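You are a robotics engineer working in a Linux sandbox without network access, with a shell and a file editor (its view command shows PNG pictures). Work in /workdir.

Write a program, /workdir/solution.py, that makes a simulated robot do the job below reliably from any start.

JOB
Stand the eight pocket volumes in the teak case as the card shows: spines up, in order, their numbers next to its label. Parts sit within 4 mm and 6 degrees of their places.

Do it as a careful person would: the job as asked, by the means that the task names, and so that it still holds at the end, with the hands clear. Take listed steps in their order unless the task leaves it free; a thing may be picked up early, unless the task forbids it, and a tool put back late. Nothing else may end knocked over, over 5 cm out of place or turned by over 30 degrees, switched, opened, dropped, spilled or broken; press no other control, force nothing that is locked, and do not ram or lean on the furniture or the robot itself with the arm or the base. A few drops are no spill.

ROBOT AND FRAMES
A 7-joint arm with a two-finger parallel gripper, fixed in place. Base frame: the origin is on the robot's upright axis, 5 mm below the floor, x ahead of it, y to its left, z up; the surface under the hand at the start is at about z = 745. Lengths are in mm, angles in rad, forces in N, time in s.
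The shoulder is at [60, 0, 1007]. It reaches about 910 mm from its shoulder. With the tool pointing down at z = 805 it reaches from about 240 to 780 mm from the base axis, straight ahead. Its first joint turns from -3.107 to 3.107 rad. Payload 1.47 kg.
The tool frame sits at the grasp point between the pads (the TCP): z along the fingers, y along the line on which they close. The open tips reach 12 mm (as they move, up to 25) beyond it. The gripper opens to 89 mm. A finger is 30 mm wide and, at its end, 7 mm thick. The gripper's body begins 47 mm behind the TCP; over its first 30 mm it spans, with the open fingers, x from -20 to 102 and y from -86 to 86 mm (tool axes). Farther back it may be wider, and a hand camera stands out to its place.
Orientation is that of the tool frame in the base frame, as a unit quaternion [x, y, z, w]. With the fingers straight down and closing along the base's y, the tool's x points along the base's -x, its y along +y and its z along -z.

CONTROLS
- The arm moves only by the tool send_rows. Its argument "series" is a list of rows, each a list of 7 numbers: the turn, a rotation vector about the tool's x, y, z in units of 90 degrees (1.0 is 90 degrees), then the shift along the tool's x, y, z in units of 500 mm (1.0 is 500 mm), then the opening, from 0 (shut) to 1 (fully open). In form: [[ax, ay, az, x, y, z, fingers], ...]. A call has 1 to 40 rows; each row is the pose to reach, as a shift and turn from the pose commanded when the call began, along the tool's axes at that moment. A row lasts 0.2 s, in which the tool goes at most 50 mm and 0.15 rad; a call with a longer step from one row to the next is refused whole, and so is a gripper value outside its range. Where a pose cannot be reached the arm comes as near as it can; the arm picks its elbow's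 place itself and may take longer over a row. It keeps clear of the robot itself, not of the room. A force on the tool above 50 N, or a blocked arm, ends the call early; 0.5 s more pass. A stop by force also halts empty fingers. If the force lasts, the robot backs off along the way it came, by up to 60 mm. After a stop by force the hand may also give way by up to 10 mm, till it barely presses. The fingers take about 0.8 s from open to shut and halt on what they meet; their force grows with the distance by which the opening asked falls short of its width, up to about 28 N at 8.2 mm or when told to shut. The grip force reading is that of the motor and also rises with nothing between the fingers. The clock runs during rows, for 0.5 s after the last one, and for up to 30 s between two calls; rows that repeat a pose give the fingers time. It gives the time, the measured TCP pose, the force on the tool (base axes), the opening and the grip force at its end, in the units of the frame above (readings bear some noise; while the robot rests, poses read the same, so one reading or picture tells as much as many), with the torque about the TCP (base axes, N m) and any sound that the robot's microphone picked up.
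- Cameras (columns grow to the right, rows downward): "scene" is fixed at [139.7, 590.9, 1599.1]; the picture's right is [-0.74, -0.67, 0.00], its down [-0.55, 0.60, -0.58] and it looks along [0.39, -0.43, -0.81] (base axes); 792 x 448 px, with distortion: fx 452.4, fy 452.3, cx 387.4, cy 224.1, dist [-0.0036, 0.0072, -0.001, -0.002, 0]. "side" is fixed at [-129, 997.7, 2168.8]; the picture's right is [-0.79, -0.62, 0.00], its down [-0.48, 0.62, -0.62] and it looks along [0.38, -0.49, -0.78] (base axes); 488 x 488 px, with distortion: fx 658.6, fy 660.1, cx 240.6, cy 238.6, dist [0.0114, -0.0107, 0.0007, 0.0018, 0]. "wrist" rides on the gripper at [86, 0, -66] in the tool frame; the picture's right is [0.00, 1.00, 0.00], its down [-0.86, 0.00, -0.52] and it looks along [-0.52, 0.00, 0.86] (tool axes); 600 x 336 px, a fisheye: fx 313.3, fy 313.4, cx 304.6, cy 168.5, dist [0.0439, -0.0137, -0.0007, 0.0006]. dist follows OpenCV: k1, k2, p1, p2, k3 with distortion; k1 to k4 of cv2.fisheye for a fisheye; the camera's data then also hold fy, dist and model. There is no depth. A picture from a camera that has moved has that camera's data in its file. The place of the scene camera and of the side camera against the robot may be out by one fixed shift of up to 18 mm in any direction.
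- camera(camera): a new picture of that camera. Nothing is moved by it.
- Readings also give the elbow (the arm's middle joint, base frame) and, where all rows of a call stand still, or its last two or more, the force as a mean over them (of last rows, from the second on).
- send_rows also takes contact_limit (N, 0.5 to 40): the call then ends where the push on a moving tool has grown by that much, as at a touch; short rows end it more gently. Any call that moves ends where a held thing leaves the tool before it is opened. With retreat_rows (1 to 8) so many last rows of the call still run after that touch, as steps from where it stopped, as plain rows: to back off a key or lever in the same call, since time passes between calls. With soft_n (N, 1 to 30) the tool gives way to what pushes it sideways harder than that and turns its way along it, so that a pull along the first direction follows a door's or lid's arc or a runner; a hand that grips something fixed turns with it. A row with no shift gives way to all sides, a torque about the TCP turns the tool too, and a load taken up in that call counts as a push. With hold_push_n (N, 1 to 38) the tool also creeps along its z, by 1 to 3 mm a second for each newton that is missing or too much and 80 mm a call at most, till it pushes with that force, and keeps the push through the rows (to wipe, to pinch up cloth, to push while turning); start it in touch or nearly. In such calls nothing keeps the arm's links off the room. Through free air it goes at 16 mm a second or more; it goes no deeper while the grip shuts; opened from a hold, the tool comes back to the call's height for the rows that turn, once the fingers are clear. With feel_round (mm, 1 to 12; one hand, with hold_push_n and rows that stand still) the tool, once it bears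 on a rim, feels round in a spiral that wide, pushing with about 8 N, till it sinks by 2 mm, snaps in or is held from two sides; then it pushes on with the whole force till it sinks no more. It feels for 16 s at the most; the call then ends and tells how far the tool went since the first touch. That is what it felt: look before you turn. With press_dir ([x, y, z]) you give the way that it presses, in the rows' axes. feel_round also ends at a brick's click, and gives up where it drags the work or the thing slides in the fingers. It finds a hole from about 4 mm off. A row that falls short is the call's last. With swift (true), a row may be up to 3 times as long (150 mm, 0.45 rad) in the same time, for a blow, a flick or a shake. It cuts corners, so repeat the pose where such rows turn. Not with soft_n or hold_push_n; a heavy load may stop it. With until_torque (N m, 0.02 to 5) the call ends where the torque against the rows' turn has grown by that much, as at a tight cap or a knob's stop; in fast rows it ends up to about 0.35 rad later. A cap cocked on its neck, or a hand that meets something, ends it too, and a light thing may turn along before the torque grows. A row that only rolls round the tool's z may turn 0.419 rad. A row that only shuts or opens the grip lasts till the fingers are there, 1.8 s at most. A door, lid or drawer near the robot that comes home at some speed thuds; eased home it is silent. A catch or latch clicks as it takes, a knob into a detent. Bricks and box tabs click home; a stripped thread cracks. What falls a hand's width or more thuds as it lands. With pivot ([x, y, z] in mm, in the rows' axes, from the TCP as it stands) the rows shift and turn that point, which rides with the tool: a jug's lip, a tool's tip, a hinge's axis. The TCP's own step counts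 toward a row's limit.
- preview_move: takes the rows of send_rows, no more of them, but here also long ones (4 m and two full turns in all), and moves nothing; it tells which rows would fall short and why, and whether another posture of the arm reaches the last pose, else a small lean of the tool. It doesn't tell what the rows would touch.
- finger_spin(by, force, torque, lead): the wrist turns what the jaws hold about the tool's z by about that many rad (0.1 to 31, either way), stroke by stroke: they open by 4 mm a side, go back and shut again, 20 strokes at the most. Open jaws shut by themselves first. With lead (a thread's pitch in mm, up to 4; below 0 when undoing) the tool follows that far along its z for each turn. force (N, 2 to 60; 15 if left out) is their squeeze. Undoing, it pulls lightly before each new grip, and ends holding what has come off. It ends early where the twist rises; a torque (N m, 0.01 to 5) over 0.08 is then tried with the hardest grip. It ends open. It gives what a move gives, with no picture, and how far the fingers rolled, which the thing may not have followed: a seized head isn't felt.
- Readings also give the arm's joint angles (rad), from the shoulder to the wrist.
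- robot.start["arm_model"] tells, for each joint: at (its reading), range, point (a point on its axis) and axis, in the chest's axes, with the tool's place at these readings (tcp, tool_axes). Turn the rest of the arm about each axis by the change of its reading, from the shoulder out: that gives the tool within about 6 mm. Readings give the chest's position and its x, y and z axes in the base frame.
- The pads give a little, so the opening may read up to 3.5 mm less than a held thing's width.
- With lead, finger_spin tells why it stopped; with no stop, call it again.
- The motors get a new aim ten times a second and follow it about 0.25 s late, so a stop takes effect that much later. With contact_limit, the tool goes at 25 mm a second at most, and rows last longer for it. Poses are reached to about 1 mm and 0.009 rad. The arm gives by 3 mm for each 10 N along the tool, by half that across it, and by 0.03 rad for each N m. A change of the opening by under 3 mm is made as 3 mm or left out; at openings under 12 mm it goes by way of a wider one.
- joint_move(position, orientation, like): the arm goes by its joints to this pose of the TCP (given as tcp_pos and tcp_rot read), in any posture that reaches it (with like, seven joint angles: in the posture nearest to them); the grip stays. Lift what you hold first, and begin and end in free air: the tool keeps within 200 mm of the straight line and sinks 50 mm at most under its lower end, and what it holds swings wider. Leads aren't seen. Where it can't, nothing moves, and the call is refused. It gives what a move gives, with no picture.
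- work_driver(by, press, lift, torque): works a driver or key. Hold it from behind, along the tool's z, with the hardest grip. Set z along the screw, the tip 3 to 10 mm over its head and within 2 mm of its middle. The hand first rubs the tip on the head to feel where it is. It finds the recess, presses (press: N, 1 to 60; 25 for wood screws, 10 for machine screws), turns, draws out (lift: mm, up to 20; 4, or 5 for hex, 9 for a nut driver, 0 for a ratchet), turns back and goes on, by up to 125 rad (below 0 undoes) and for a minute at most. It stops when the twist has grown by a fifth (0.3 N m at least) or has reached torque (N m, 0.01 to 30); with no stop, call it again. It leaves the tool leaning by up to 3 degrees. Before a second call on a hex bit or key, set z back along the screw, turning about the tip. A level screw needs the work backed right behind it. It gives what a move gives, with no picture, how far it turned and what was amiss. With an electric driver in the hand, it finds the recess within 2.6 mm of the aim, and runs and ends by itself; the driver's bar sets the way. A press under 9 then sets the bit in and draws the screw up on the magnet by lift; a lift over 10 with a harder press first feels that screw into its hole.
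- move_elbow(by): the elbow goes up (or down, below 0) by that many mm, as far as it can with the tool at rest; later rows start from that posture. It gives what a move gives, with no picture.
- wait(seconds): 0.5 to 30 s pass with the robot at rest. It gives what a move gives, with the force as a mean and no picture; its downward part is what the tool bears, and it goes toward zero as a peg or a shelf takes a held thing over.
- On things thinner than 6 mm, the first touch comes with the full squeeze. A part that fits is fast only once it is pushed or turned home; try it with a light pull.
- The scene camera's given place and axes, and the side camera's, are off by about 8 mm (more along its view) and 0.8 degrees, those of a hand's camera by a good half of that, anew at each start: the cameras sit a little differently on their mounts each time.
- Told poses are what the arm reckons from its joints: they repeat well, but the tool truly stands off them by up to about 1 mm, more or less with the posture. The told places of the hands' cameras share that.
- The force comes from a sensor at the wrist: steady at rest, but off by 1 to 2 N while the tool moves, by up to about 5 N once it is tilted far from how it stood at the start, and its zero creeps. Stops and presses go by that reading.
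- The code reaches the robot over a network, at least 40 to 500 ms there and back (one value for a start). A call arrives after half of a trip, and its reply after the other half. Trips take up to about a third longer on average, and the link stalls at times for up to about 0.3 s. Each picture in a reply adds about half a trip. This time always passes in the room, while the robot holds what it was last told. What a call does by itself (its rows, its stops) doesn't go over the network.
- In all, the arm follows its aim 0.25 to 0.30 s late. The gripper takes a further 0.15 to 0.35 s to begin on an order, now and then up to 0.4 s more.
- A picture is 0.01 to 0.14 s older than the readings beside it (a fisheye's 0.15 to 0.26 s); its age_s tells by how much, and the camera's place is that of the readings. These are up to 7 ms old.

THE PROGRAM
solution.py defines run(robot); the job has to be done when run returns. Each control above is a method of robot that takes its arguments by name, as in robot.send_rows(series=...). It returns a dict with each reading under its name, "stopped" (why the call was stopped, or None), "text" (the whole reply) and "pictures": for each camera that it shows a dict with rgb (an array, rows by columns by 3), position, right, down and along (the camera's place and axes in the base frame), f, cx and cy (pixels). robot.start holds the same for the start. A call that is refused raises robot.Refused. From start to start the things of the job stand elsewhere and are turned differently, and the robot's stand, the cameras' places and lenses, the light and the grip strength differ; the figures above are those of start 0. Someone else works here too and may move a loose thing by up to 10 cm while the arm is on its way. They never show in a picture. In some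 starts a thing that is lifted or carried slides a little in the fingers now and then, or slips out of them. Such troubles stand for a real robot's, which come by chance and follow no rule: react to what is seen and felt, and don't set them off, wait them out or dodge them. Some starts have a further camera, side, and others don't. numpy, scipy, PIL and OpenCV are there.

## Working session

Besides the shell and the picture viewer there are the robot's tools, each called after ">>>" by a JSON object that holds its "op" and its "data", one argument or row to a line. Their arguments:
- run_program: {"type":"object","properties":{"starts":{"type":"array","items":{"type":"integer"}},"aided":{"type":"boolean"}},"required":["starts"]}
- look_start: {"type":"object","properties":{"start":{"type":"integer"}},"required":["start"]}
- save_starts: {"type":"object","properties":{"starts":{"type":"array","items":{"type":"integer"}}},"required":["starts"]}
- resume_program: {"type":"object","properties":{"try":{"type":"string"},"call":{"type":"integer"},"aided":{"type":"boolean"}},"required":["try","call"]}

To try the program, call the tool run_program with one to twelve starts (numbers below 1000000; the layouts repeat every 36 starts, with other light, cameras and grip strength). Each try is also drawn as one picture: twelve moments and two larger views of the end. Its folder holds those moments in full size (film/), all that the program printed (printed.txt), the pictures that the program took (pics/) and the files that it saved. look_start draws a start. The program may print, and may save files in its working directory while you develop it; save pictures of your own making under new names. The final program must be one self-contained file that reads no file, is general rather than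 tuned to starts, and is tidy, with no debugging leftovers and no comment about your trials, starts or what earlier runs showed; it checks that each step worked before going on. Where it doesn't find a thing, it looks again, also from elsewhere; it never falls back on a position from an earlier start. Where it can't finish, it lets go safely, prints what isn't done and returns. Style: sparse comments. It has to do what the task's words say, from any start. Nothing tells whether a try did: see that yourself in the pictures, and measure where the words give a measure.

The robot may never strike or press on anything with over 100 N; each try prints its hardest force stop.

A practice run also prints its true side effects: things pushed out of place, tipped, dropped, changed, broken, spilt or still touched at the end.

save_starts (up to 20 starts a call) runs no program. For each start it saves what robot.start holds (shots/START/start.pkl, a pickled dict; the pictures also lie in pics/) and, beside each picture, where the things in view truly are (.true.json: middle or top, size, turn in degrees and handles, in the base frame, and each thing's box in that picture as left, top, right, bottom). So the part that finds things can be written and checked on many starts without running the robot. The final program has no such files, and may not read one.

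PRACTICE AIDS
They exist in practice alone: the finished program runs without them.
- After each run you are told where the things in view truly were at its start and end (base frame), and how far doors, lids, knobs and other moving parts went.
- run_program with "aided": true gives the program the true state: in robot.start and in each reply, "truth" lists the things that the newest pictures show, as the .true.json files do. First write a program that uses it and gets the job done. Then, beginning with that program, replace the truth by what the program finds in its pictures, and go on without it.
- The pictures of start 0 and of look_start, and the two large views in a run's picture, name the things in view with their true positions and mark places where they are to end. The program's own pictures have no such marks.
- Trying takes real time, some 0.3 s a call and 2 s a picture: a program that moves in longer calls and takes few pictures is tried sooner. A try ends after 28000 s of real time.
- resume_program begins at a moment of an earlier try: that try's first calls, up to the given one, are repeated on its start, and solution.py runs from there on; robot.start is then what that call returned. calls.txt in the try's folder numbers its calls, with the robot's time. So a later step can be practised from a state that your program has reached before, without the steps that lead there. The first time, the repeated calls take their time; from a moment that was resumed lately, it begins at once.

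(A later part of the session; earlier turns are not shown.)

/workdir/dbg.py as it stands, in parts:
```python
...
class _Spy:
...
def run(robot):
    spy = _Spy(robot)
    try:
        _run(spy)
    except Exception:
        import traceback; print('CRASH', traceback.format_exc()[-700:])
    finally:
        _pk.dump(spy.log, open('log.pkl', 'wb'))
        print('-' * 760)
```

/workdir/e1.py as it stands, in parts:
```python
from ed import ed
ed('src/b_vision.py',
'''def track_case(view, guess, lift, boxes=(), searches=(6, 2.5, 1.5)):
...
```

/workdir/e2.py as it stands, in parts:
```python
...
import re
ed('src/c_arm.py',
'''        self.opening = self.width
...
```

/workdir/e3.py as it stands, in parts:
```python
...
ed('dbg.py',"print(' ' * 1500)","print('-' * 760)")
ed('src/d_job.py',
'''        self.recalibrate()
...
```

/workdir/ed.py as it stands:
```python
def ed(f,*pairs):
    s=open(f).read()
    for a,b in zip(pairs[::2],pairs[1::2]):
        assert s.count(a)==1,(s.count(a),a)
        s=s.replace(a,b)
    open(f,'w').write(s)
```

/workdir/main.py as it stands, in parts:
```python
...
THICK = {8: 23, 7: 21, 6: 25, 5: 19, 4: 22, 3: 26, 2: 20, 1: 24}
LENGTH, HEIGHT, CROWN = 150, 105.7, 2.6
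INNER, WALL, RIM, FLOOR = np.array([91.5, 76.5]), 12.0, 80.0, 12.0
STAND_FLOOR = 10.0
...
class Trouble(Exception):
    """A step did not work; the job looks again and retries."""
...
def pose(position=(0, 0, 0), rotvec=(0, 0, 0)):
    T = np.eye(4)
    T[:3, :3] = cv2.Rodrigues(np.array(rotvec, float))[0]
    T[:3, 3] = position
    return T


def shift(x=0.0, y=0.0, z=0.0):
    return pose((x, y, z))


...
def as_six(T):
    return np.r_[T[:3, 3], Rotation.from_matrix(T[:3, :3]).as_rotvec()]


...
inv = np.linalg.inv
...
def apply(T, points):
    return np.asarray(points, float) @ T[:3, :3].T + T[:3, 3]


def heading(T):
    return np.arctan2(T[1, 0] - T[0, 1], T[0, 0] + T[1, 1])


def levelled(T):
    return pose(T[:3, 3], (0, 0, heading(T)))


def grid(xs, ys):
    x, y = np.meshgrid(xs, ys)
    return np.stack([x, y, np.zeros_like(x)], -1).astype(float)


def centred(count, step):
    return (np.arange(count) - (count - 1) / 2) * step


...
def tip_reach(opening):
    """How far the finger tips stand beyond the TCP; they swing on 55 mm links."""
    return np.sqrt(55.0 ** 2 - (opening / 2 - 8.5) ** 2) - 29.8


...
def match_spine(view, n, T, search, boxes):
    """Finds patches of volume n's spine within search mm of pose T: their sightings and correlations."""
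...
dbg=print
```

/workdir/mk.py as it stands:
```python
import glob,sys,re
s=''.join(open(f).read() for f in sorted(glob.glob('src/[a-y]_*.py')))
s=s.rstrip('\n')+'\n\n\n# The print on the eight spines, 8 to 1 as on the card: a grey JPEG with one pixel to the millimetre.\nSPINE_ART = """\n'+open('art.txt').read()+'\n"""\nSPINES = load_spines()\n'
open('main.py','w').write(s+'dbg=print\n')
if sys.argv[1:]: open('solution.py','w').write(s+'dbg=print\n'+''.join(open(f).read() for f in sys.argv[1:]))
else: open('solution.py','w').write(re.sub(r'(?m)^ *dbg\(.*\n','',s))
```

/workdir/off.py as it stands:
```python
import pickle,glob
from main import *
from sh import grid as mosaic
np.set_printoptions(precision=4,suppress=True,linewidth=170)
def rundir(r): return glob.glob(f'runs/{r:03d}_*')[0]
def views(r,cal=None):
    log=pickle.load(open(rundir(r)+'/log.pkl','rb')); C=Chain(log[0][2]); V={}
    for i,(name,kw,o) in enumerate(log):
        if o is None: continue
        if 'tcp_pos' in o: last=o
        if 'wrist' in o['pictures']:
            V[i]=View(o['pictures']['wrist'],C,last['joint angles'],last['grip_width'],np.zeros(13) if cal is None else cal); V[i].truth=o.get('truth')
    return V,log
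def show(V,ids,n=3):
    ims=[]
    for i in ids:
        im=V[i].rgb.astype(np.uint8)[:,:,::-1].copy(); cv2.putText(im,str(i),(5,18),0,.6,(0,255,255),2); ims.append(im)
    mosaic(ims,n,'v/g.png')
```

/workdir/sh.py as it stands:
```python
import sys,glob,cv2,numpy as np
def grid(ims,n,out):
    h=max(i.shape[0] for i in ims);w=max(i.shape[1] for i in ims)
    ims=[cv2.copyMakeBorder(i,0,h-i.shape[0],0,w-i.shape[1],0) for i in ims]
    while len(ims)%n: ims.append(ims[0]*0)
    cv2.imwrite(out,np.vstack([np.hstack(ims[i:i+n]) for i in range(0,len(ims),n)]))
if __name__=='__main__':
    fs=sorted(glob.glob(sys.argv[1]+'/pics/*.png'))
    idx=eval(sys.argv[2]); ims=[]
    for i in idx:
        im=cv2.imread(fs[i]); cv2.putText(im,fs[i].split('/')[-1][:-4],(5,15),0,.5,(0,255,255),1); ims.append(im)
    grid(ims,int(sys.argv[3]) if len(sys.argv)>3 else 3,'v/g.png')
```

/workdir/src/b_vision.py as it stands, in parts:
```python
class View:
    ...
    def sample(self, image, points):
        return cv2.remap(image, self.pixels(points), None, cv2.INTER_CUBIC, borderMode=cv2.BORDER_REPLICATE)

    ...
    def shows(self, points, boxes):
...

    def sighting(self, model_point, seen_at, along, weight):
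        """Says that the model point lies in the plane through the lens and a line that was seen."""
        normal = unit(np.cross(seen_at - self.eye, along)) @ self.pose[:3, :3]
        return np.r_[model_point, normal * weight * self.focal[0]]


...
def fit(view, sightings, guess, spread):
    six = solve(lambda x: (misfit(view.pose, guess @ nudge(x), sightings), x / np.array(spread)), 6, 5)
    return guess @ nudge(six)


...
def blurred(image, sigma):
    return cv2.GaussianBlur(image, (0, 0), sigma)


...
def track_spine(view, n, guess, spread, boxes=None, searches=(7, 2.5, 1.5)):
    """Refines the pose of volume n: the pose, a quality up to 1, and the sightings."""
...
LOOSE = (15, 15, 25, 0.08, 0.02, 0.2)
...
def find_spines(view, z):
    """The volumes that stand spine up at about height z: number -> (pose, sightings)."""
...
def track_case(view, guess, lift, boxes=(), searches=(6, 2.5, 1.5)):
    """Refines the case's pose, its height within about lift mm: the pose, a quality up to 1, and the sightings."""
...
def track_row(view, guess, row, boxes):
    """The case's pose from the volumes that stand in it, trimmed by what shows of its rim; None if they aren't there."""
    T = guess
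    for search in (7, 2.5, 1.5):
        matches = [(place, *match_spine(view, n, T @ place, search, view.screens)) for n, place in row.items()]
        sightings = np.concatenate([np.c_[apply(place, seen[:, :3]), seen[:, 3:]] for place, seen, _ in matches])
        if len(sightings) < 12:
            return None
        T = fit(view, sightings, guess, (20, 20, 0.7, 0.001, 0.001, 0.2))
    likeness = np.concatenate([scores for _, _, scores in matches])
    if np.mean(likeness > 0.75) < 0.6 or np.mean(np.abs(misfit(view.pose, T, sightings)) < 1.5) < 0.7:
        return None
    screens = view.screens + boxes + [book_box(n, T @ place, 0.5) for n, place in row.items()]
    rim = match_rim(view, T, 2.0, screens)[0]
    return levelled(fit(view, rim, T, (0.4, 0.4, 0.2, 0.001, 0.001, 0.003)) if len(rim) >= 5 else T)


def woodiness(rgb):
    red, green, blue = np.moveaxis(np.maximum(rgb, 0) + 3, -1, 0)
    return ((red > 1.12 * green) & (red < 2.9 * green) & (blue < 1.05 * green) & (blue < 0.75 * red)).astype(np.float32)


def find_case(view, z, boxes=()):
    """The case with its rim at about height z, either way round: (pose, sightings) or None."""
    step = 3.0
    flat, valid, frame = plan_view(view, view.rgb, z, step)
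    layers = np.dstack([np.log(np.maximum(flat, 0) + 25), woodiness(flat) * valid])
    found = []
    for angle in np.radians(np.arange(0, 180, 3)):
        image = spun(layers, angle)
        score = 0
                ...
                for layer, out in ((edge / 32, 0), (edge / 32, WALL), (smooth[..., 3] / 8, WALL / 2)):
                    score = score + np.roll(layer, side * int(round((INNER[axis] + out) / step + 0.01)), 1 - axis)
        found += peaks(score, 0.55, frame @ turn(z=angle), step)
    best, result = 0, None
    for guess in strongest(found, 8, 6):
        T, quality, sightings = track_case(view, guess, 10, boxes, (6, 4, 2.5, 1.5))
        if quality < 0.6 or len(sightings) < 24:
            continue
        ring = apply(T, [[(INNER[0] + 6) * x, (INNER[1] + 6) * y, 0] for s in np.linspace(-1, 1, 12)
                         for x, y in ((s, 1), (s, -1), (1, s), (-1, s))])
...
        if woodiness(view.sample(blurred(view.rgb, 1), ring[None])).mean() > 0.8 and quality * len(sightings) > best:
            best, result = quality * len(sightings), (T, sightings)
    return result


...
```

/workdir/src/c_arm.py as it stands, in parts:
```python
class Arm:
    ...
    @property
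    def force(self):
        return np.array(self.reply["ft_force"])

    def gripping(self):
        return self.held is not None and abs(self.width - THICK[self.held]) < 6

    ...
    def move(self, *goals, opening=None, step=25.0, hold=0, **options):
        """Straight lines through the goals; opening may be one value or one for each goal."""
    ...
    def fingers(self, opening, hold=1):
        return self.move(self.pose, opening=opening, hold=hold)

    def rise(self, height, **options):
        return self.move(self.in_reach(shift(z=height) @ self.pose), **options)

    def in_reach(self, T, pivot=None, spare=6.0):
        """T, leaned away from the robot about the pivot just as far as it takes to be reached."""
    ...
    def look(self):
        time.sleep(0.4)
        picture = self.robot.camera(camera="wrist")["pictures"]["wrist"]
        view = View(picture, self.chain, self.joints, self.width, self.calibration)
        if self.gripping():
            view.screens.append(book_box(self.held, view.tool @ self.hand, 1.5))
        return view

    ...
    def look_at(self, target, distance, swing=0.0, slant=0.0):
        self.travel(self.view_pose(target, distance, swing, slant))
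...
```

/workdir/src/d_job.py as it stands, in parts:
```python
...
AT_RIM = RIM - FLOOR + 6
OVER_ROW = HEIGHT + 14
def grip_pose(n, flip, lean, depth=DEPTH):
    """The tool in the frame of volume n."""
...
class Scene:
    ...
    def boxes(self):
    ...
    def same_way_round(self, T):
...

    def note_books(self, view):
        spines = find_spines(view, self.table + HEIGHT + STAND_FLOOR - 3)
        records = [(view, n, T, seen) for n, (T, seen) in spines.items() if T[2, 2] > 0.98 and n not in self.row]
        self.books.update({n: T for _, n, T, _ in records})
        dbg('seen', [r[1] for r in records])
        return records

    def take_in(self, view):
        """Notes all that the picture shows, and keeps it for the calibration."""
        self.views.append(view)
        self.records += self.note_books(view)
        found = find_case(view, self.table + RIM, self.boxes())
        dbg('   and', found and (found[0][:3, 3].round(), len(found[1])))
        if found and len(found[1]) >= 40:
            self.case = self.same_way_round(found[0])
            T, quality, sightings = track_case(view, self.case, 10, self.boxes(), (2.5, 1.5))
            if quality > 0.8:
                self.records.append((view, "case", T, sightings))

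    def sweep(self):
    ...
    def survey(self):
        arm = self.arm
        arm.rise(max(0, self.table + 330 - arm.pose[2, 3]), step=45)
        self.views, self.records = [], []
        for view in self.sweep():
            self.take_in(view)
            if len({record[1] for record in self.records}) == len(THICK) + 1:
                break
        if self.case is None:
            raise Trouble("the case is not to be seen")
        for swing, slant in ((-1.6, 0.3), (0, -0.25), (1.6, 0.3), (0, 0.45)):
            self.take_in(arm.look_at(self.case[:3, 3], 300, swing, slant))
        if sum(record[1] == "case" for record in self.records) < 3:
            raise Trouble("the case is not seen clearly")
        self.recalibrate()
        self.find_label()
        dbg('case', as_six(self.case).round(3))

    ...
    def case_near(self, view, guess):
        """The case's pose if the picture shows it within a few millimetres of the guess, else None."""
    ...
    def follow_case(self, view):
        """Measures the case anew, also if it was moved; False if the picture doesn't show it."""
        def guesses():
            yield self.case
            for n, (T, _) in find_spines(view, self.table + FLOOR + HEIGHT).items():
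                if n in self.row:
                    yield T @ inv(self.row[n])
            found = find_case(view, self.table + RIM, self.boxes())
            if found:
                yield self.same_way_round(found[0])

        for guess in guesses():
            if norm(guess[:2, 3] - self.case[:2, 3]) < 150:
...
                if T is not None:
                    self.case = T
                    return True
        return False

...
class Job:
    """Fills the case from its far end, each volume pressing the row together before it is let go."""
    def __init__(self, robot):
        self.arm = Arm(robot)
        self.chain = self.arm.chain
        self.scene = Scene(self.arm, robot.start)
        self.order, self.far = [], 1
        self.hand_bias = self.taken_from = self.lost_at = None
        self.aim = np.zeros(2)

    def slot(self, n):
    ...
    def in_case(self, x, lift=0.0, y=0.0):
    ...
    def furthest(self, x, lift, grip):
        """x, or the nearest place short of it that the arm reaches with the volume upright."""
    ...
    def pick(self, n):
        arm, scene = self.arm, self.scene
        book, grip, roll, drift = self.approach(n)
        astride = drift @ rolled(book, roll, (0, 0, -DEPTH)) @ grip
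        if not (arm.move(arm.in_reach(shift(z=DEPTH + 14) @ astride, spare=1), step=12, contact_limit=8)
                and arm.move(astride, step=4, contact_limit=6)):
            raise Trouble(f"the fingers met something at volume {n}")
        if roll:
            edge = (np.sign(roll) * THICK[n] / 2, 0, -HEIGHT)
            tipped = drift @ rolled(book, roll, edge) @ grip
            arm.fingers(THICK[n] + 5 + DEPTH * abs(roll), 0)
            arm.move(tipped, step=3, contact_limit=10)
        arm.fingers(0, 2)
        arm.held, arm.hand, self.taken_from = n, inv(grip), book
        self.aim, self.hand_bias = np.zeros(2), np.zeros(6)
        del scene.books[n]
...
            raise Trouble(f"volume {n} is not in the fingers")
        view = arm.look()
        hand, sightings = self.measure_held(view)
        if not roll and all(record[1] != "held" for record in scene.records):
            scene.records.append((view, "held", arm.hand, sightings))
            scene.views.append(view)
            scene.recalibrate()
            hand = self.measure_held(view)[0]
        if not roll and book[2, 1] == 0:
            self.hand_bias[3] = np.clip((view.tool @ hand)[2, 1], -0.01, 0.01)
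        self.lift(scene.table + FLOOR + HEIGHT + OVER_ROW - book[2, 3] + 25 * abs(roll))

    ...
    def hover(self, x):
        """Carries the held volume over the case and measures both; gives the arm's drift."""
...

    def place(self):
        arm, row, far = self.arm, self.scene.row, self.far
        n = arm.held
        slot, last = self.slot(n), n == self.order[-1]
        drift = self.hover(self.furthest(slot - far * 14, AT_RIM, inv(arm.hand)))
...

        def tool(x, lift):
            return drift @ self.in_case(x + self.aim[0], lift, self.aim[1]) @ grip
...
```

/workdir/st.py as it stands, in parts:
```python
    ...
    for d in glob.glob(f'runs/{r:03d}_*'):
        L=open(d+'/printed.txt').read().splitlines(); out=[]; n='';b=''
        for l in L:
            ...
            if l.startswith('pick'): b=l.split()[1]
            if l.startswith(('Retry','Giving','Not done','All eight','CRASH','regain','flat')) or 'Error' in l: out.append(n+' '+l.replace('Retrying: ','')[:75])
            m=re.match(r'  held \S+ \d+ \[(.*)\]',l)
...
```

View /workdir/v/g.png

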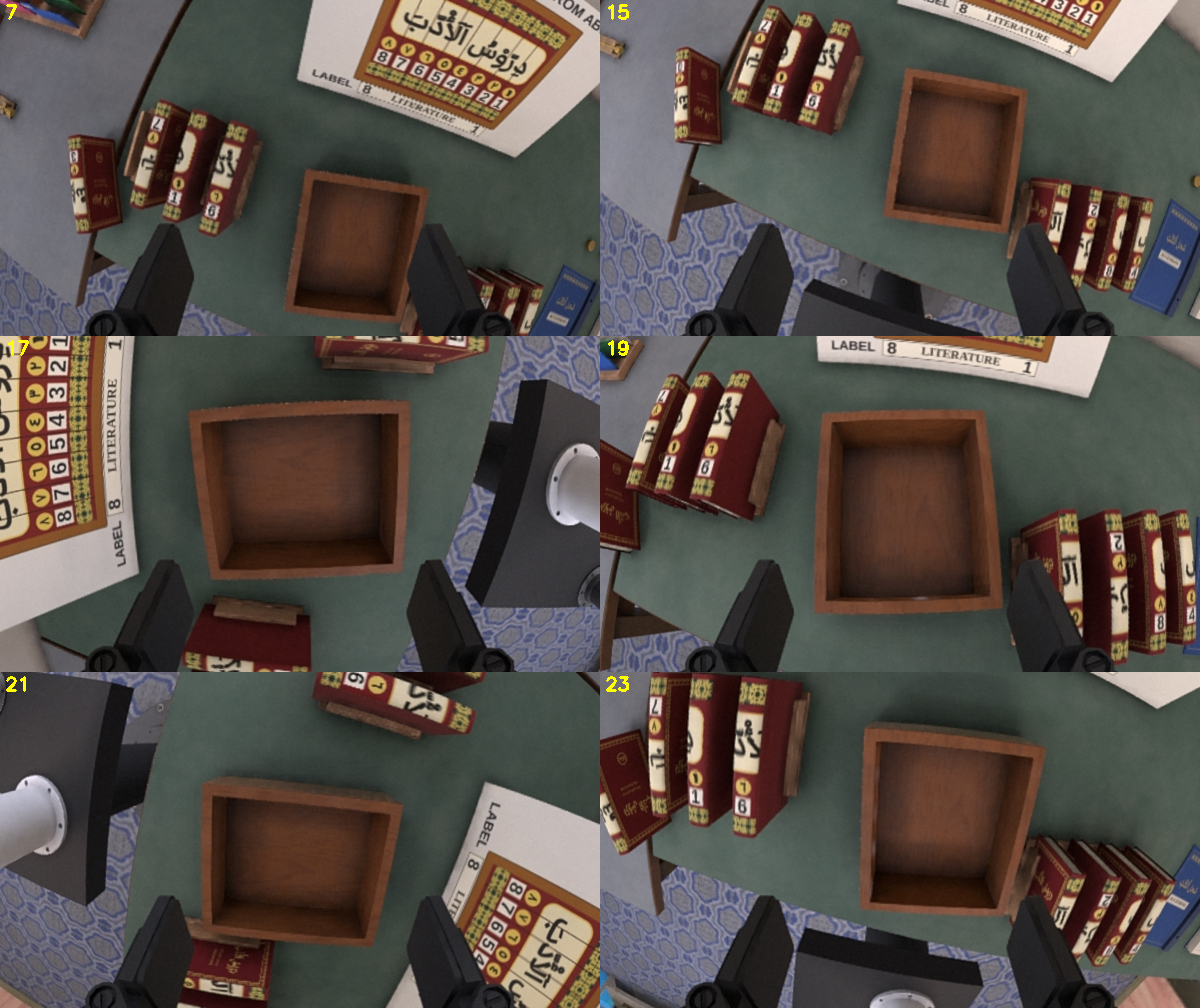

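```bash
cd /workdir && cat > e4.py <<'EOF'
from ed import ed
ed('src/b_vision.py',
'''def find_case(view, z, boxes=()):''','''def find_case(view, z, boxes, empty):''',
'''        ring = apply(T, [[(INNER[0] + 6) * x, (INNER[1] + 6) * y, 0] for s in np.linspace(-1, 1, 12)
                         for x, y in ((s, 1), (s, -1), (1, s), (-1, s))])
        ring = ring[view.shows(ring, view.screens + list(boxes))]
        if woodiness(view.sample(blurred(view.rgb, 1), ring[None])).mean() > 0.8 and quality * len(sightings) > best:
            best, result = quality * len(sightings), (T, sightings)
''','''        ring = [[(INNER[0] + 6) * x, (INNER[1] + 6) * y, 0] for s in np.linspace(-1, 1, 12)
                for x, y in ((s, 1), (s, -1), (1, s), (-1, s))]
        rim, inside = (view.colours(apply(T, points), boxes) for points in (ring, grid(centred(16, 10), centred(13, 10))))
        bare = np.mean(inside[:, 1] < 1.6 * np.median(rim[:, 1])) > 0.85
        if woodiness(rim).mean() > 0.8 and (bare or not empty) and quality * len(sightings) > best:
            best, result = quality * len(sightings), (T, sightings)
''',
'''    def sighting(self''','''    def colours(self, points, boxes):
        """The colours at those of the points that are in sight."""
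        points = points.reshape(1, -1, 3)
        return self.sample(blurred(self.rgb, 1), points)[self.shows(points, self.screens + boxes)]

    def sighting(self''',
'''        T = fit(view, sightings, guess, (20, 20, 0.7, 0.001, 0.001, 0.2))''','''        T = fit(view, sightings, guess, (20, 20, 0.3, 0.0003, 0.0003, 0.2))''')
ed('src/d_job.py',
'''        found = find_case(view, self.table + RIM, self.boxes())
        dbg('   and', found and (found[0][:3, 3].round(), len(found[1])))
        if found and len(found[1]) >= 40:
            self.case = self.same_way_round(found[0])
            T, quality, sightings = track_case(view, self.case, 10, self.boxes(), (2.5, 1.5))
            if quality > 0.8:
                self.records.append((view, "case", T, sightings))
''','''        if len(self.books) > 2:
            self.table = np.median([T[2, 3] for T in self.books.values()]) - HEIGHT - STAND_FLOOR
        for error in errors:
            found = find_case(view, self.table + RIM + error, self.boxes(), True)
            dbg('   and', error, found and (found[0][:3, 3].round(), len(found[1])))
            if found and len(found[1]) >= 40:
                T, quality, sightings = track_case(view, self.same_way_round(found[0]), 10, self.boxes(), (2.5, 1.5))
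                if quality > 0.8:
                    self.case = T
                    self.records.append((view, "case", T, sightings))
                    return
''',
'''    def take_in(self, view):''','''    def take_in(self, view, errors=(0,)):''',
'''arm.look_at(self.case[:3, 3], 300, swing, slant))''','''arm.look_at(self.case[:3, 3], 300, swing, slant), (0, -10, 10))''',
'''            found = find_case(view, self.table + RIM, self.boxes())
            if found:''','''            found = find_case(view, self.table + RIM, self.boxes(), False)
            if found:''',
'''                T = self.case_near(view, pose((*guess[:2, 3], self.table + RIM), (0, 0, heading(guess))))
                if T is not None:
                    self.case = T
''','''                T = self.case_near(view, self.on_table(guess))
                if T is not None:
                    self.case = self.on_table(T)
''',
'''    def note_books(self''','''    def on_table(self, T):
        return pose((*T[:2, 3], self.table + RIM), (0, 0, heading(T)))

    def note_books(self''')
s=open('src/d_job.py').read()
a=s.index('    def place(self):')
s=s[:a]+'''    def lower(self, path, limit):
        """Lowers the held volume past the rim; where an end catches, feels which one and shifts away from it."""
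        arm, case = self.arm, self.scene.case
        start, aim = arm.pose, np.eye(4)
        for _ in range(4):
            free = arm.torque
            if arm.move(*(aim @ T for T in path), step=4, contact_limit=limit) or not arm.gripping():
                return aim
            if arm.pose[2, 3] < path[-1][2, 3] + 10:
                return shift(z=arm.pose[2, 3] - path[-1][2, 3] + 2) @ aim
            arm.move(shift(z=-1.2) @ arm.pose, hold=2)
            twist = (arm.torque - free) @ case[:3, 0]
            dbg('  twist', round(twist, 2), 'at', round(start[2, 3] - arm.pose[2, 3], 1))
            away = -1.2 * np.sign(twist) * case[:3, 1] if abs(twist) > 0.07 else 0.8 * self.far * case[:3, 0]
            aim = pose(away) @ aim
            arm.move(aim @ path[0], step=4)
        raise Trouble(f"volume {arm.held} catches on the way in")

    def place(self):
        arm, scene, far = self.arm, self.scene, self.far
        n = arm.held
        slot = self.slot(n)
        behind = max([0.0] + [-far * self.offset(k)[0] for k in scene.row])
        room = far * slot + INNER[0] - THICK[n] / 2 - behind
        tight = room < 8
        entry = slot - far * (behind + (10 if tight else min(10, room / 2)))
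        drift = self.hover(self.furthest(entry - far * 4, AT_RIM, inv(arm.hand)))
        grip = inv(arm.hand)

        def tool(x, lift):
            return drift @ self.in_case(x, lift) @ grip

        entry = self.furthest(entry, AT_RIM, grip)
        tips = apply(grip, [(x, 0, tip_reach(THICK[n])) for x in (-15, 15)])
        lift = 3.0 + (-tips[:, 2].min() - CROWN if scene.row else 0)
        path = [arm.in_reach(tool(entry, z), apply(self.in_case(entry, z), (0, 0, -HEIGHT)), 3)
                for z in np.linspace(OVER_ROW, AT_RIM, 4)]
        if not (arm.move(path[0], step=15) and arm.move(*path[1:], step=5, contact_limit=6)):
            raise Trouble(f"volume {n} met something over the case")
        if tight:
            arm.move(tool(slot + far * 0.5, AT_RIM), step=3, hold=1, contact_limit=12)
            self.lower([tool(slot - far, AT_RIM), tool(slot - far, AT_RIM - 14), tool(slot - far * 1.5, lift)], 8)
        else:
            drift = self.lower([tool(entry, AT_RIM), tool(entry, lift)], 5) @ drift
            if arm.gripping():
                home = self.furthest(slot + far * 2, lift, grip)
                arm.move(tool(entry, lift), tool(home, lift), step=3, hold=2, contact_limit=14)
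                arm.move(pose(-2 * far * scene.case[:3, 0]) @ arm.pose, step=3, hold=1)
        if not arm.gripping():
            raise Trouble(f"volume {n} slipped out")
        arm.fingers(THICK[n] + 4, 2)
        arm.held = None
        self.expect(n, (inv(scene.case) @ inv(drift) @ arm.pose @ arm.hand)[0, 3] - slot)
        up = arm.in_reach(shift(z=30) @ arm.pose)
        arm.move(up, arm.in_reach(shift(z=45) @ up @ shift(x=35)), opening=(arm.opening, 60), hold=1)
        self.inspect()

    def expect(self, new, short):
        """Notes where the new volume and those that it pushed along should stand now."""
        scene = self.scene
        pushed = [n for n in scene.row if self.far * (short - self.offset(n)[0]) > 1.5]
        for n in pushed + [new]:
            scene.row.pop(n, None)
            scene.books[n] = self.in_case(self.slot(n) + short)

    def inspect(self):
        """Looks into the case; the row is then those volumes that stand there in order from the far end."""
        arm, scene = self.arm, self.scene
        places = {n: inv(scene.case) @ T for n, T in scene.books.items() if scene.in_the_case(T)} | scene.row
        seen = {}
        for swing in (None, -1.2, 1.2):
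            view = arm.look() if swing is None else arm.look_at(scene.case[:3, 3], 300, swing, 0.3)
            if scene.follow_case(view):
                for n, place in places.items():
                    T, quality, _ = track_spine(view, n, levelled(scene.case @ place), LOOSE)
                    if quality > 0.8:
                        seen[n] = inv(scene.case) @ T
                if len(seen) < len(places) or swing:
                    spines = find_spines(view, scene.table + FLOOR + HEIGHT)
                    seen = {n: inv(scene.case) @ T for n, (T, _) in spines.items() if scene.in_the_case(T)} | seen
                if set(places) <= set(seen):
                    break
            dbg('  poor', set(places) - set(seen))
        scene.books = {n: T for n, T in scene.books.items() if n not in places}
        scene.books.update({n: scene.case @ place for n, place in seen.items()})
        scene.row = {}
        for n in itertools.takewhile(lambda k: k in seen and seen[k][0, 0] > 0.98, self.order):
            scene.row[n] = seen[n]
            del scene.books[n]
        dbg('  row', [self.offset(n)[0].round(1).item() for n in scene.row], [self.offset(n).round(3) for n in scene.row][-1:])

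    def proud(self):
        """The volumes that are not down on the case's floor."""
        return [n for n in self.scene.row if self.offset(n)[2] + abs(self.offset(n)[3]) * LENGTH / 2 > 3.5]

    def press_down(self, n):
        arm = self.arm
        offset = self.offset(n)
        top = self.in_case(self.slot(n) + offset[0], 0, np.clip(offset[3] * 1000, -45, 45))
        tool = min((top @ grip_pose(n, flip, 0, CROWN) for flip in (-1, 1)), key=lambda T: -T[:3, 0] @ arm.pose[:3, 0])
        above = arm.in_reach(shift(z=offset[2] + 25) @ tool)
        dbg('press', n)
        arm.move(shift(z=20) @ above, above, opening=0)
        arm.move(arm.in_reach(shift(z=-1) @ tool), step=4, contact_limit=20)
        arm.move(above, arm.in_reach(shift(z=75) @ tool @ shift(x=35)), opening=(0, 60), hold=3)
        self.inspect()

    def step(self):
        """Does the next thing; False once the job is done."""
        if not self.order:
            self.scene.survey()
            self.far = 1 if apply(inv(self.scene.case), self.chain.shoulder)[0] < 0 else -1
            self.order = sorted(THICK)[::self.far]
        elif self.arm.held:
            self.place()
        elif self.proud():
            self.press_down(self.proud()[0])
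        elif len(self.scene.row) < len(self.order):
            self.pick(self.order[len(self.scene.row)])
        else:
            return False
        return True

    def recover(self):
        arm, scene = self.arm, self.scene
        lost = arm.held and not arm.gripping()
        if lost:
            self.lost_at, arm.held = arm.pose[:3, 3], None
            if arm.width > 5:
                arm.fingers(arm.width + 8)
        lowest = apply(arm.pose @ arm.hand, (0, 0, -HEIGHT)) if arm.held else apply(arm.pose, (0, 0, 60))
        arm.rise(max(0, scene.table + FLOOR + OVER_ROW - lowest[2]), step=10)
        if lost and scene.in_the_case(arm.pose):
            arm.fingers(60)
            self.inspect()


def run(robot):
    job = Job(robot)
    troubles = 0
    for _ in range(60):
        try:
            if not job.step() or troubles > 10:
                break
        except Hopeless as reason:
            print("Giving up:", reason)
            break
        except Trouble as trouble:
            print("Retrying:", trouble)
            troubles += 1 if job.order else 4
            job.recover()
    missing = [n for n in THICK if n not in job.scene.row]
    print(f"Not done: volumes {sorted(missing)} are not in place." if missing else "All eight volumes stand in the case.")
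'''
open('src/d_job.py','w').write(s)
ed('src/d_job.py',
'''    def note_books(self''','''    def in_the_case(self, T):
        return np.all(np.abs((inv(self.case) @ T)[:2, 3]) < INNER)

    def note_books(self''',
'''        self.aim = np.zeros(2)
''','',
'''        self.aim, self.hand_bias = np.zeros(2), np.zeros(6)''','''        self.hand_bias = np.zeros(6)''')
ed('src/c_arm.py','''    def force(self):
        return np.array(self.reply["ft_force"])''','''    def torque(self):
        return np.array(self.reply["ft_torque"])''')
ed('dbg.py','''    spy = _Spy(robot)
''','''    spy = _Spy(robot)
    import sys; so = sys.stdout; sys.stdout = open('out.txt', 'w')
''',"print('-' * 760)","sys.stdout.close(); sys.stdout = so")
ed('st.py',"open(d+'/printed.txt')","open(d+'/out.txt')","'regain','flat')","'regain','flat','press','  poor','  twist')")
ed('off.py',"def rundir(r): return glob.glob(f'runs/{r:03d}_*')[0]","def rundir(r): return f'runs/{r[0]:03d}_start{r[1]}' if isinstance(r,tuple) else glob.glob(f'runs/{r:03d}_*')[0]")
EOF
python3 e4.py && python3 mk.py dbg.py && python3 -c "import main"
```

```text
(no output)
```

>>> {"op": "run_program", "data": {
  "starts": [4,8,16,19,23,26]
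}}

```text
start 4: the program ran to its end; ended at 443 s after 201 calls; force stops 0; side effects: none; picture: runs/010_start4/film.png
truly, at the start (base frame, mm): teak book case middle [464.0, 65.0, 771.0], turned 11.0 degrees; pocket volume middle [407.0, 490.0, 783.0], turned 116.0 degrees; pocket volume middle [494.0, 377.0, 793.0], turned 93.0 degrees; pocket volume middle [497.0, 323.0, 793.0], turned -87.0 degrees; pocket volume middle [499.0, 269.0, 793.0], turned -87.0 degrees; pocket volume middle [401.0, -97.0, 793.0], turned -81.0 degrees; pocket volume middle [410.0, -150.0, 793.0], turned 99.0 degrees; pocket volume middle [419.0, -203.0, 793.0], turned -81.0 degrees; pocket volume middle [428.0, -256.0, 793.0], turned -81.0 degrees; sorting stand middle [415.0, -176.0, 750.0], turned -81.0 degrees; picture card middle [786.0, 30.0, 864.0], turned -87.0 degrees
truly, at the end (base frame, mm): teak book case middle [464.0, 65.0, 771.0], turned 11.0 degrees; pocket volume middle [498.0, 71.0, 795.0], turned 11.0 degrees; pocket volume middle [410.0, 54.0, 795.0], turned 11.0 degrees; pocket volume middle [542.0, 82.0, 795.0], turned 11.0 degrees; pocket volume middle [432.0, 59.0, 795.0], turned 11.0 degrees; pocket volume middle [454.0, 63.0, 795.0], turned 11.0 degrees; pocket volume middle [520.0, 78.0, 795.0], turned 11.0 degrees; pocket volume middle [387.0, 50.0, 795.0], turned 11.0 degrees; pocket volume middle [474.0, 69.0, 795.0], turned 11.0 degrees; sorting stand middle [415.0, -176.0, 750.0], turned -81.0 degrees; sorting stand middle [495.0, 350.0, 750.0], turned -87.0 degrees; picture card middle [786.0, 30.0, 864.0], turned -87.0 degrees

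start 8: the program ran to its end; ended at 386 s after 183 calls; force stops 0; side effects: none; picture: runs/010_start8/film.png
truly, at the start (base frame, mm): teak book case middle [336.0, 622.0, 782.0], turned 48.0 degrees; pocket volume middle [-5.0, 709.0, 803.0], turned -28.0 degrees; pocket volume middle [43.0, 684.0, 803.0], turned 152.0 degrees; pocket volume middle [90.0, 658.0, 803.0], turned -28.0 degrees; pocket volume middle [138.0, 633.0, 803.0], turned -28.0 degrees; pocket volume middle [343.0, 417.0, 803.0], turned -44.0 degrees; pocket volume middle [382.0, 380.0, 803.0], turned 136.0 degrees; pocket volume middle [421.0, 342.0, 803.0], turned -44.0 degrees; pocket volume middle [460.0, 305.0, 803.0], turned -44.0 degrees; sorting stand middle [67.0, 671.0, 761.0], turned -28.0 degrees; sorting stand middle [401.0, 361.0, 761.0], turned -44.0 degrees
truly, at the end (base frame, mm): teak book case middle [337.0, 622.0, 782.0], turned 48.0 degrees; pocket volume middle [358.0, 647.0, 805.0], turned 48.0 degrees; pocket volume middle [298.0, 580.0, 805.0], turned 48.0 degrees; pocket volume middle [388.0, 680.0, 805.0], turned 48.0 degrees; pocket volume middle [315.0, 596.0, 805.0], turned 48.0 degrees; pocket volume middle [329.0, 613.0, 805.0], turned 48.0 degrees; pocket volume middle [373.0, 664.0, 805.0], turned 48.0 degrees; pocket volume middle [283.0, 564.0, 805.0], turned 48.0 degrees; pocket volume middle [342.0, 629.0, 805.0], turned 48.0 degrees; sorting stand middle [67.0, 671.0, 761.0], turned -28.0 degrees; sorting stand middle [401.0, 361.0, 761.0], turned -44.0 degrees; picture card middle [447.0, 890.0, 874.0], turned -41.0 degrees

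start 16: the program ran to its end; ended at 510 s after 237 calls; force stops 0; side effects: none; picture: runs/010_start16/film.png
truly, at the start (base frame, mm): teak book case middle [332.0, 330.0, 775.0], turned 33.0 degrees; pocket volume middle [270.0, 753.0, 786.0], turned -104.0 degrees; pocket volume middle [255.0, 604.0, 797.0], turned 119.0 degrees; pocket volume middle [282.0, 557.0, 796.0], turned -61.0 degrees; pocket volume middle [308.0, 510.0, 796.0], turned -61.0 degrees; pocket volume middle [461.0, 215.0, 797.0], turned -25.0 degrees; pocket volume middle [510.0, 192.0, 797.0], turned 155.0 degrees; pocket volume middle [560.0, 170.0, 796.0], turned -25.0 degrees; pocket volume middle [609.0, 147.0, 796.0], turned -25.0 degrees; sorting stand middle [535.0, 181.0, 754.0], turned -25.0 degrees; sorting stand middle [268.0, 581.0, 754.0], turned -61.0 degrees
truly, at the end (base frame, mm): teak book case middle [332.0, 330.0, 775.0], turned 33.0 degrees; pocket volume middle [362.0, 348.0, 798.0], turned 33.0 degrees; pocket volume middle [285.0, 300.0, 799.0], turned 33.0 degrees; pocket volume middle [398.0, 375.0, 798.0], turned 33.0 degrees; pocket volume middle [305.0, 312.0, 798.0], turned 33.0 degrees; pocket volume middle [323.0, 325.0, 799.0], turned 33.0 degrees; pocket volume middle [380.0, 362.0, 799.0], turned 33.0 degrees; pocket volume middle [266.0, 287.0, 798.0], turned 33.0 degrees; pocket volume middle [340.0, 336.0, 799.0], turned 33.0 degrees; sorting stand middle [268.0, 581.0, 754.0], turned -61.0 degrees; sorting stand middle [535.0, 181.0, 754.0], turned -25.0 degrees

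start 19: the program ran to its end; ended at 408 s after 189 calls; force stops 0; side effects: none; picture: runs/010_start19/film.png
truly, at the start (base frame, mm): teak book case middle [500.0, 171.0, 783.0], turned -85.0 degrees; pocket volume middle [344.0, 552.0, 800.0], turned -172.0 degrees; pocket volume middle [423.0, 436.0, 804.0], turned 93.0 degrees; pocket volume middle [426.0, 382.0, 804.0], turned -87.0 degrees; pocket volume middle [429.0, 328.0, 804.0], turned -87.0 degrees; pocket volume middle [388.0, -24.0, 804.0], turned -58.0 degrees; pocket volume middle [417.0, -69.0, 804.0], turned 122.0 degrees; pocket volume middle [446.0, -115.0, 804.0], turned -58.0 degrees; pocket volume middle [475.0, -160.0, 804.0], turned -58.0 degrees; sorting stand middle [432.0, -92.0, 762.0], turned -58.0 degrees; sorting stand middle [425.0, 409.0, 762.0], turned -87.0 degrees
truly, at the end (base frame, mm): teak book case middle [500.0, 172.0, 783.0], turned -85.0 degrees; pocket volume middle [503.0, 139.0, 806.0], turned -85.0 degrees; pocket volume middle [495.0, 229.0, 806.0], turned -85.0 degrees; pocket volume middle [505.0, 93.0, 806.0], turned -85.0 degrees; pocket volume middle [496.0, 206.0, 806.0], turned -85.0 degrees; pocket volume middle [499.0, 184.0, 806.0], turned -85.0 degrees; pocket volume middle [505.0, 117.0, 806.0], turned -85.0 degrees; pocket volume middle [493.0, 251.0, 806.0], turned -85.0 degrees; pocket volume middle [499.0, 163.0, 806.0], turned -85.0 degrees; picture card middle [758.0, 187.0, 875.0], turned -75.0 degrees; sorting stand middle [432.0, -92.0, 762.0], turned -58.0 degrees; sorting stand middle [425.0, 409.0, 762.0], turned -87.0 degrees

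start 23: the program ran to its end; ended at 343 s after 162 calls; force stops 0; side effects: none; picture: runs/010_start23/film.png
truly, at the start (base frame, mm): teak book case middle [303.0, 448.0, 787.0], turned 39.0 degrees; pocket volume middle [92.0, 754.0, 799.0], turned 126.0 degrees; pocket volume middle [159.0, 670.0, 809.0], turned 124.0 degrees; pocket volume middle [189.0, 626.0, 809.0], turned -56.0 degrees; pocket volume middle [220.0, 581.0, 809.0], turned -56.0 degrees; pocket volume middle [499.0, 346.0, 809.0], turned -93.0 degrees; pocket volume middle [497.0, 292.0, 809.0], turned 87.0 degrees; pocket volume middle [494.0, 238.0, 809.0], turned -93.0 degrees; pocket volume middle [492.0, 184.0, 809.0], turned -93.0 degrees; sorting stand middle [496.0, 265.0, 766.0], turned -93.0 degrees; picture card middle [616.0, 571.0, 880.0], turned -51.0 degrees
truly, at the end (base frame, mm): teak book case middle [303.0, 448.0, 787.0], turned 39.0 degrees; pocket volume middle [329.0, 470.0, 811.0], turned 39.0 degrees; pocket volume middle [259.0, 414.0, 811.0], turned 39.0 degrees; pocket volume middle [365.0, 497.0, 811.0], turned 39.0 degrees; pocket volume middle [278.0, 428.0, 811.0], turned 39.0 degrees; pocket volume middle [295.0, 441.0, 811.0], turned 39.0 degrees; pocket volume middle [348.0, 484.0, 811.0], turned 39.0 degrees; pocket volume middle [242.0, 400.0, 811.0], turned 39.0 degrees; pocket volume middle [311.0, 455.0, 811.0], turned 39.0 degrees; sorting stand middle [174.0, 648.0, 766.0], turned -56.0 degrees; sorting stand middle [496.0, 265.0, 766.0], turned -93.0 degrees; picture card middle [616.0, 571.0, 880.0], turned -51.0 degrees

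start 26: the program ran to its end; ended at 342 s after 165 calls; force stops 0; side effects: none; picture: runs/010_start26/film.png
truly, at the start (base frame, mm): teak book case middle [209.0, 504.0, 781.0], turned -40.0 degrees; pocket volume middle [-40.0, 787.0, 793.0], turned 96.0 degrees; pocket volume middle [-9.0, 655.0, 803.0], turned 120.0 degrees; pocket volume middle [17.0, 608.0, 803.0], turned -60.0 degrees; pocket volume middle [44.0, 561.0, 803.0], turned -60.0 degrees; pocket volume middle [334.0, 393.0, 803.0], turned -63.0 degrees; pocket volume middle [358.0, 344.0, 803.0], turned 117.0 degrees; pocket volume middle [382.0, 296.0, 803.0], turned -63.0 degrees; pocket volume middle [407.0, 248.0, 803.0], turned -63.0 degrees; sorting stand middle [4.0, 631.0, 760.0], turned -60.0 degrees
truly, at the end (base frame, mm): teak book case middle [209.0, 504.0, 781.0], turned -40.0 degrees; pocket volume middle [234.0, 485.0, 805.0], turned -40.0 degrees; pocket volume middle [164.0, 541.0, 805.0], turned -40.0 degrees; pocket volume middle [269.0, 455.0, 805.0], turned -39.0 degrees; pocket volume middle [182.0, 528.0, 805.0], turned -40.0 degrees; pocket volume middle [199.0, 513.0, 805.0], turned -40.0 degrees; pocket volume middle [252.0, 470.0, 805.0], turned -39.0 degrees; pocket volume middle [147.0, 555.0, 805.0], turned -40.0 degrees; pocket volume middle [215.0, 500.0, 805.0], turned -40.0 degrees; sorting stand middle [370.0, 320.0, 760.0], turned -63.0 degrees; picture card middle [394.0, 729.0, 874.0], turned -31.0 degrees; sorting stand middle [4.0, 631.0, 760.0], turned -60.0 degrees
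```

```bash
cd /workdir && python3 st.py 10; grep -h '^label' runs/010*/out.txt
```

```text
010_start16 | #37   twist -0.0 at 8.8 | #40   twist -0.01 at 9.8 | #43   twist 0.08 at 11.7 | #46   twist 0.0 at 13.2 | #47 volume 1 catches on the way in | slid1(-2,-0,0.10) | #54   twist 0.06 at 9.4 | #57   twist 0.09 at 10.3 | #60   twist -0.01 at 12.5 | #63   twist 0.11 at 14.2 | #64 volume 1 catches on the way in | slid1(-2,0,0.09) | #127   twist -0.03 at 8.4 | #130   twist -0.03 at 11.5 | #133   twist 0.06 at 13.8 | #136   twist 0.05 at 14.8 | #137 volume 4 catches on the way in | slid4(-2,0,0.11) | #217   twist 0.03 at 7.1 | #220   twist -0.01 at 9.7 | #223   twist 0.02 at 12.8 | #226   twist 0.02 at 14.7 | #227 volume 8 catches on the way in | slid8(-2,0,0.11) | #237 All eight volumes stand in the case. | [-0.1, -0.5, -0.2, -0.6, -1.0, -0.9, -1.2, -2.5]
010_start4 | #155   poor {7} | #158   poor {7} | #160   poor {7} | slid7(-1,-5,0.01) | #201 All eight volumes stand in the case. | [0.1, -0.3, -0.4, -0.2, -0.3, -0.3, -0.4, -1.7]
010_start19 | #103   poor {7} | #124   poor {7} | #145   poor {7} | #166   poor {7} | #186   poor {7} | #189 All eight volumes stand in the case. | [-0.1, 0.6, 0.9, 0.8, 1.1, 1.1, 1.1, 2.2]
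010_start26 | #103   twist 0.23 at 8.0 | #165 All eight volumes stand in the case. | [-0.2, -0.6, 0.2, -0.2, 0.8, 0.9, 0.8, 2.0]
010_start8 | slid1(0,-3,-0.00) | #154   twist -0.1 at 7.5 | #157   twist 0.04 at 8.9 | #160   twist 0.04 at 7.6 | #163   twist 0.03 at 8.6 | #164 volume 8 catches on the way in | #172   twist -0.02 at 7.6 | #175   twist -0.12 at 7.9 | #178   twist 0.18 at 8.9 | #183 All eight volumes stand in the case. | [-1.9, -2.0, -2.0, -2.3, -2.0, -2.0, -2.0, -2.2]
010_start23 | #162 All eight volumes stand in the case. | [-0.4, -0.9, -0.7, -0.9, -1.1, -0.9, -1.0, -1.2]
label 1.579884490587949
label -0.7874299005566697
label 1.1553793197353694
label -0.9950189243282623
label 1.7665835319549457
label 0.8915709360408898
```

```bash
cd /workdir && cat > rp.py <<'EOF'
# replays a logged run through the current main.py as long as the call sequence matches; hook(job, n) after each call
import pickle, main, numpy as np
from off import rundir
class Stop(BaseException): pass
class Fake:
    class Refused(Exception): pass
    def __init__(s, log, upto): s.log=log; s.start=log[0][2]; s.n=0; s.upto=upto
    def __getattr__(s, name):
        def call(**kw):
            s.n+=1
            if s.n>s.upto or s.n>=len(s.log) or s.log[s.n][0]!=name: raise Stop()
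            if s.log[s.n][2] is None: raise s.Refused('x')
            return s.log[s.n][2]
        return call
def cal(r):
    import re
    l=[l for l in open(rundir(r)+'/out.txt') if l.startswith('cal')][-1]
    return np.array(l[l.index('[')+1:l.index(']')].split(),float)
def table(r):
    l=[l for l in open(rundir(r)+'/out.txt') if l.startswith('table')][-1]
    return np.median(np.array(l[l.index('[')+1:l.index(']')].split(),float))
EOF
cat > q1.py <<'EOF'
from off import *
from rp import cal,table
for r,ids in (((10,19),[103,124,186]),((10,4),[155,158,160])):
    V,log=views(r,cal(r))
    for i in ids:
        v=V[i]; S=find_spines(v,table(r)+117.7); print(r,i,sorted(S))
        k=min(S,key=lambda k:abs(k-7)); T=S[k][0]
        d=sum(THICK[j] for j in range(min(k,7),max(k,7)+1))-THICK[k]/2-THICK[7]/2
        g=levelled(T)@shift(x=-d*np.sign(7-k))
        T,q,s=track_spine(v,7,g,LOOSE); print('  ',round(q,2),len(s),as_six(inv(g)@T).round(2),match_spine(v,7,g,2.5,v.screens)[1].round(2))
    if r[1]==19: V19=V
V[103]=V19[103];V[186]=V19[186]
show(V,[103,186,155,158],2)
EOF
python3 q1.py
```

```text
(10, 19) 103 [5, 6]
   0.75 11 [-1.16  1.16  0.19 -0.   -0.    0.  ] [ 0.95  0.95  0.86 -0.3   0.96  0.89  0.87]
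(10, 19) 124 [4, 5, 6]
   0.72 11 [-0.37  1.5   0.67  0.   -0.   -0.  ] [ 0.93  0.94  0.84 -0.22  0.94  0.86  0.84]
(10, 19) 186 [1, 2, 8]
   0.73 25 [ 1.53  1.26  1.23 -0.    0.   -0.01] [0.8  0.86 0.89 0.86 0.81 0.85 0.89 0.86 0.86 0.68 0.38 0.9  0.71 0.68]
(10, 4) 155 [1, 5, 6, 7]
   0.81 27 [-0.02  0.06 -0.1   0.02 -0.   -0.  ] [0.89 0.85 0.84 0.84 0.85 0.84 0.89 0.84 0.81 0.8  0.76 0.89 0.7  0.69]
(10, 4) 158 [1, 2, 3, 4, 5, 6, 7]
   0.83 27 [-0.02  0.01 -0.05  0.02 -0.   -0.  ] [0.88 0.8  0.72 0.75 0.81 0.85 0.93 0.86 0.83 0.77 0.79 0.93 0.83 0.82]
(10, 4) 160 [1, 2, 3, 4, 5, 6, 7]
   0.8 27 [-0.02 -0.01 -0.04 -0.01 -0.    0.  ] [0.68 0.74 0.7  0.71 0.76 0.84 0.92 0.86 0.85 0.71 0.79 0.94 0.89 0.87]
```

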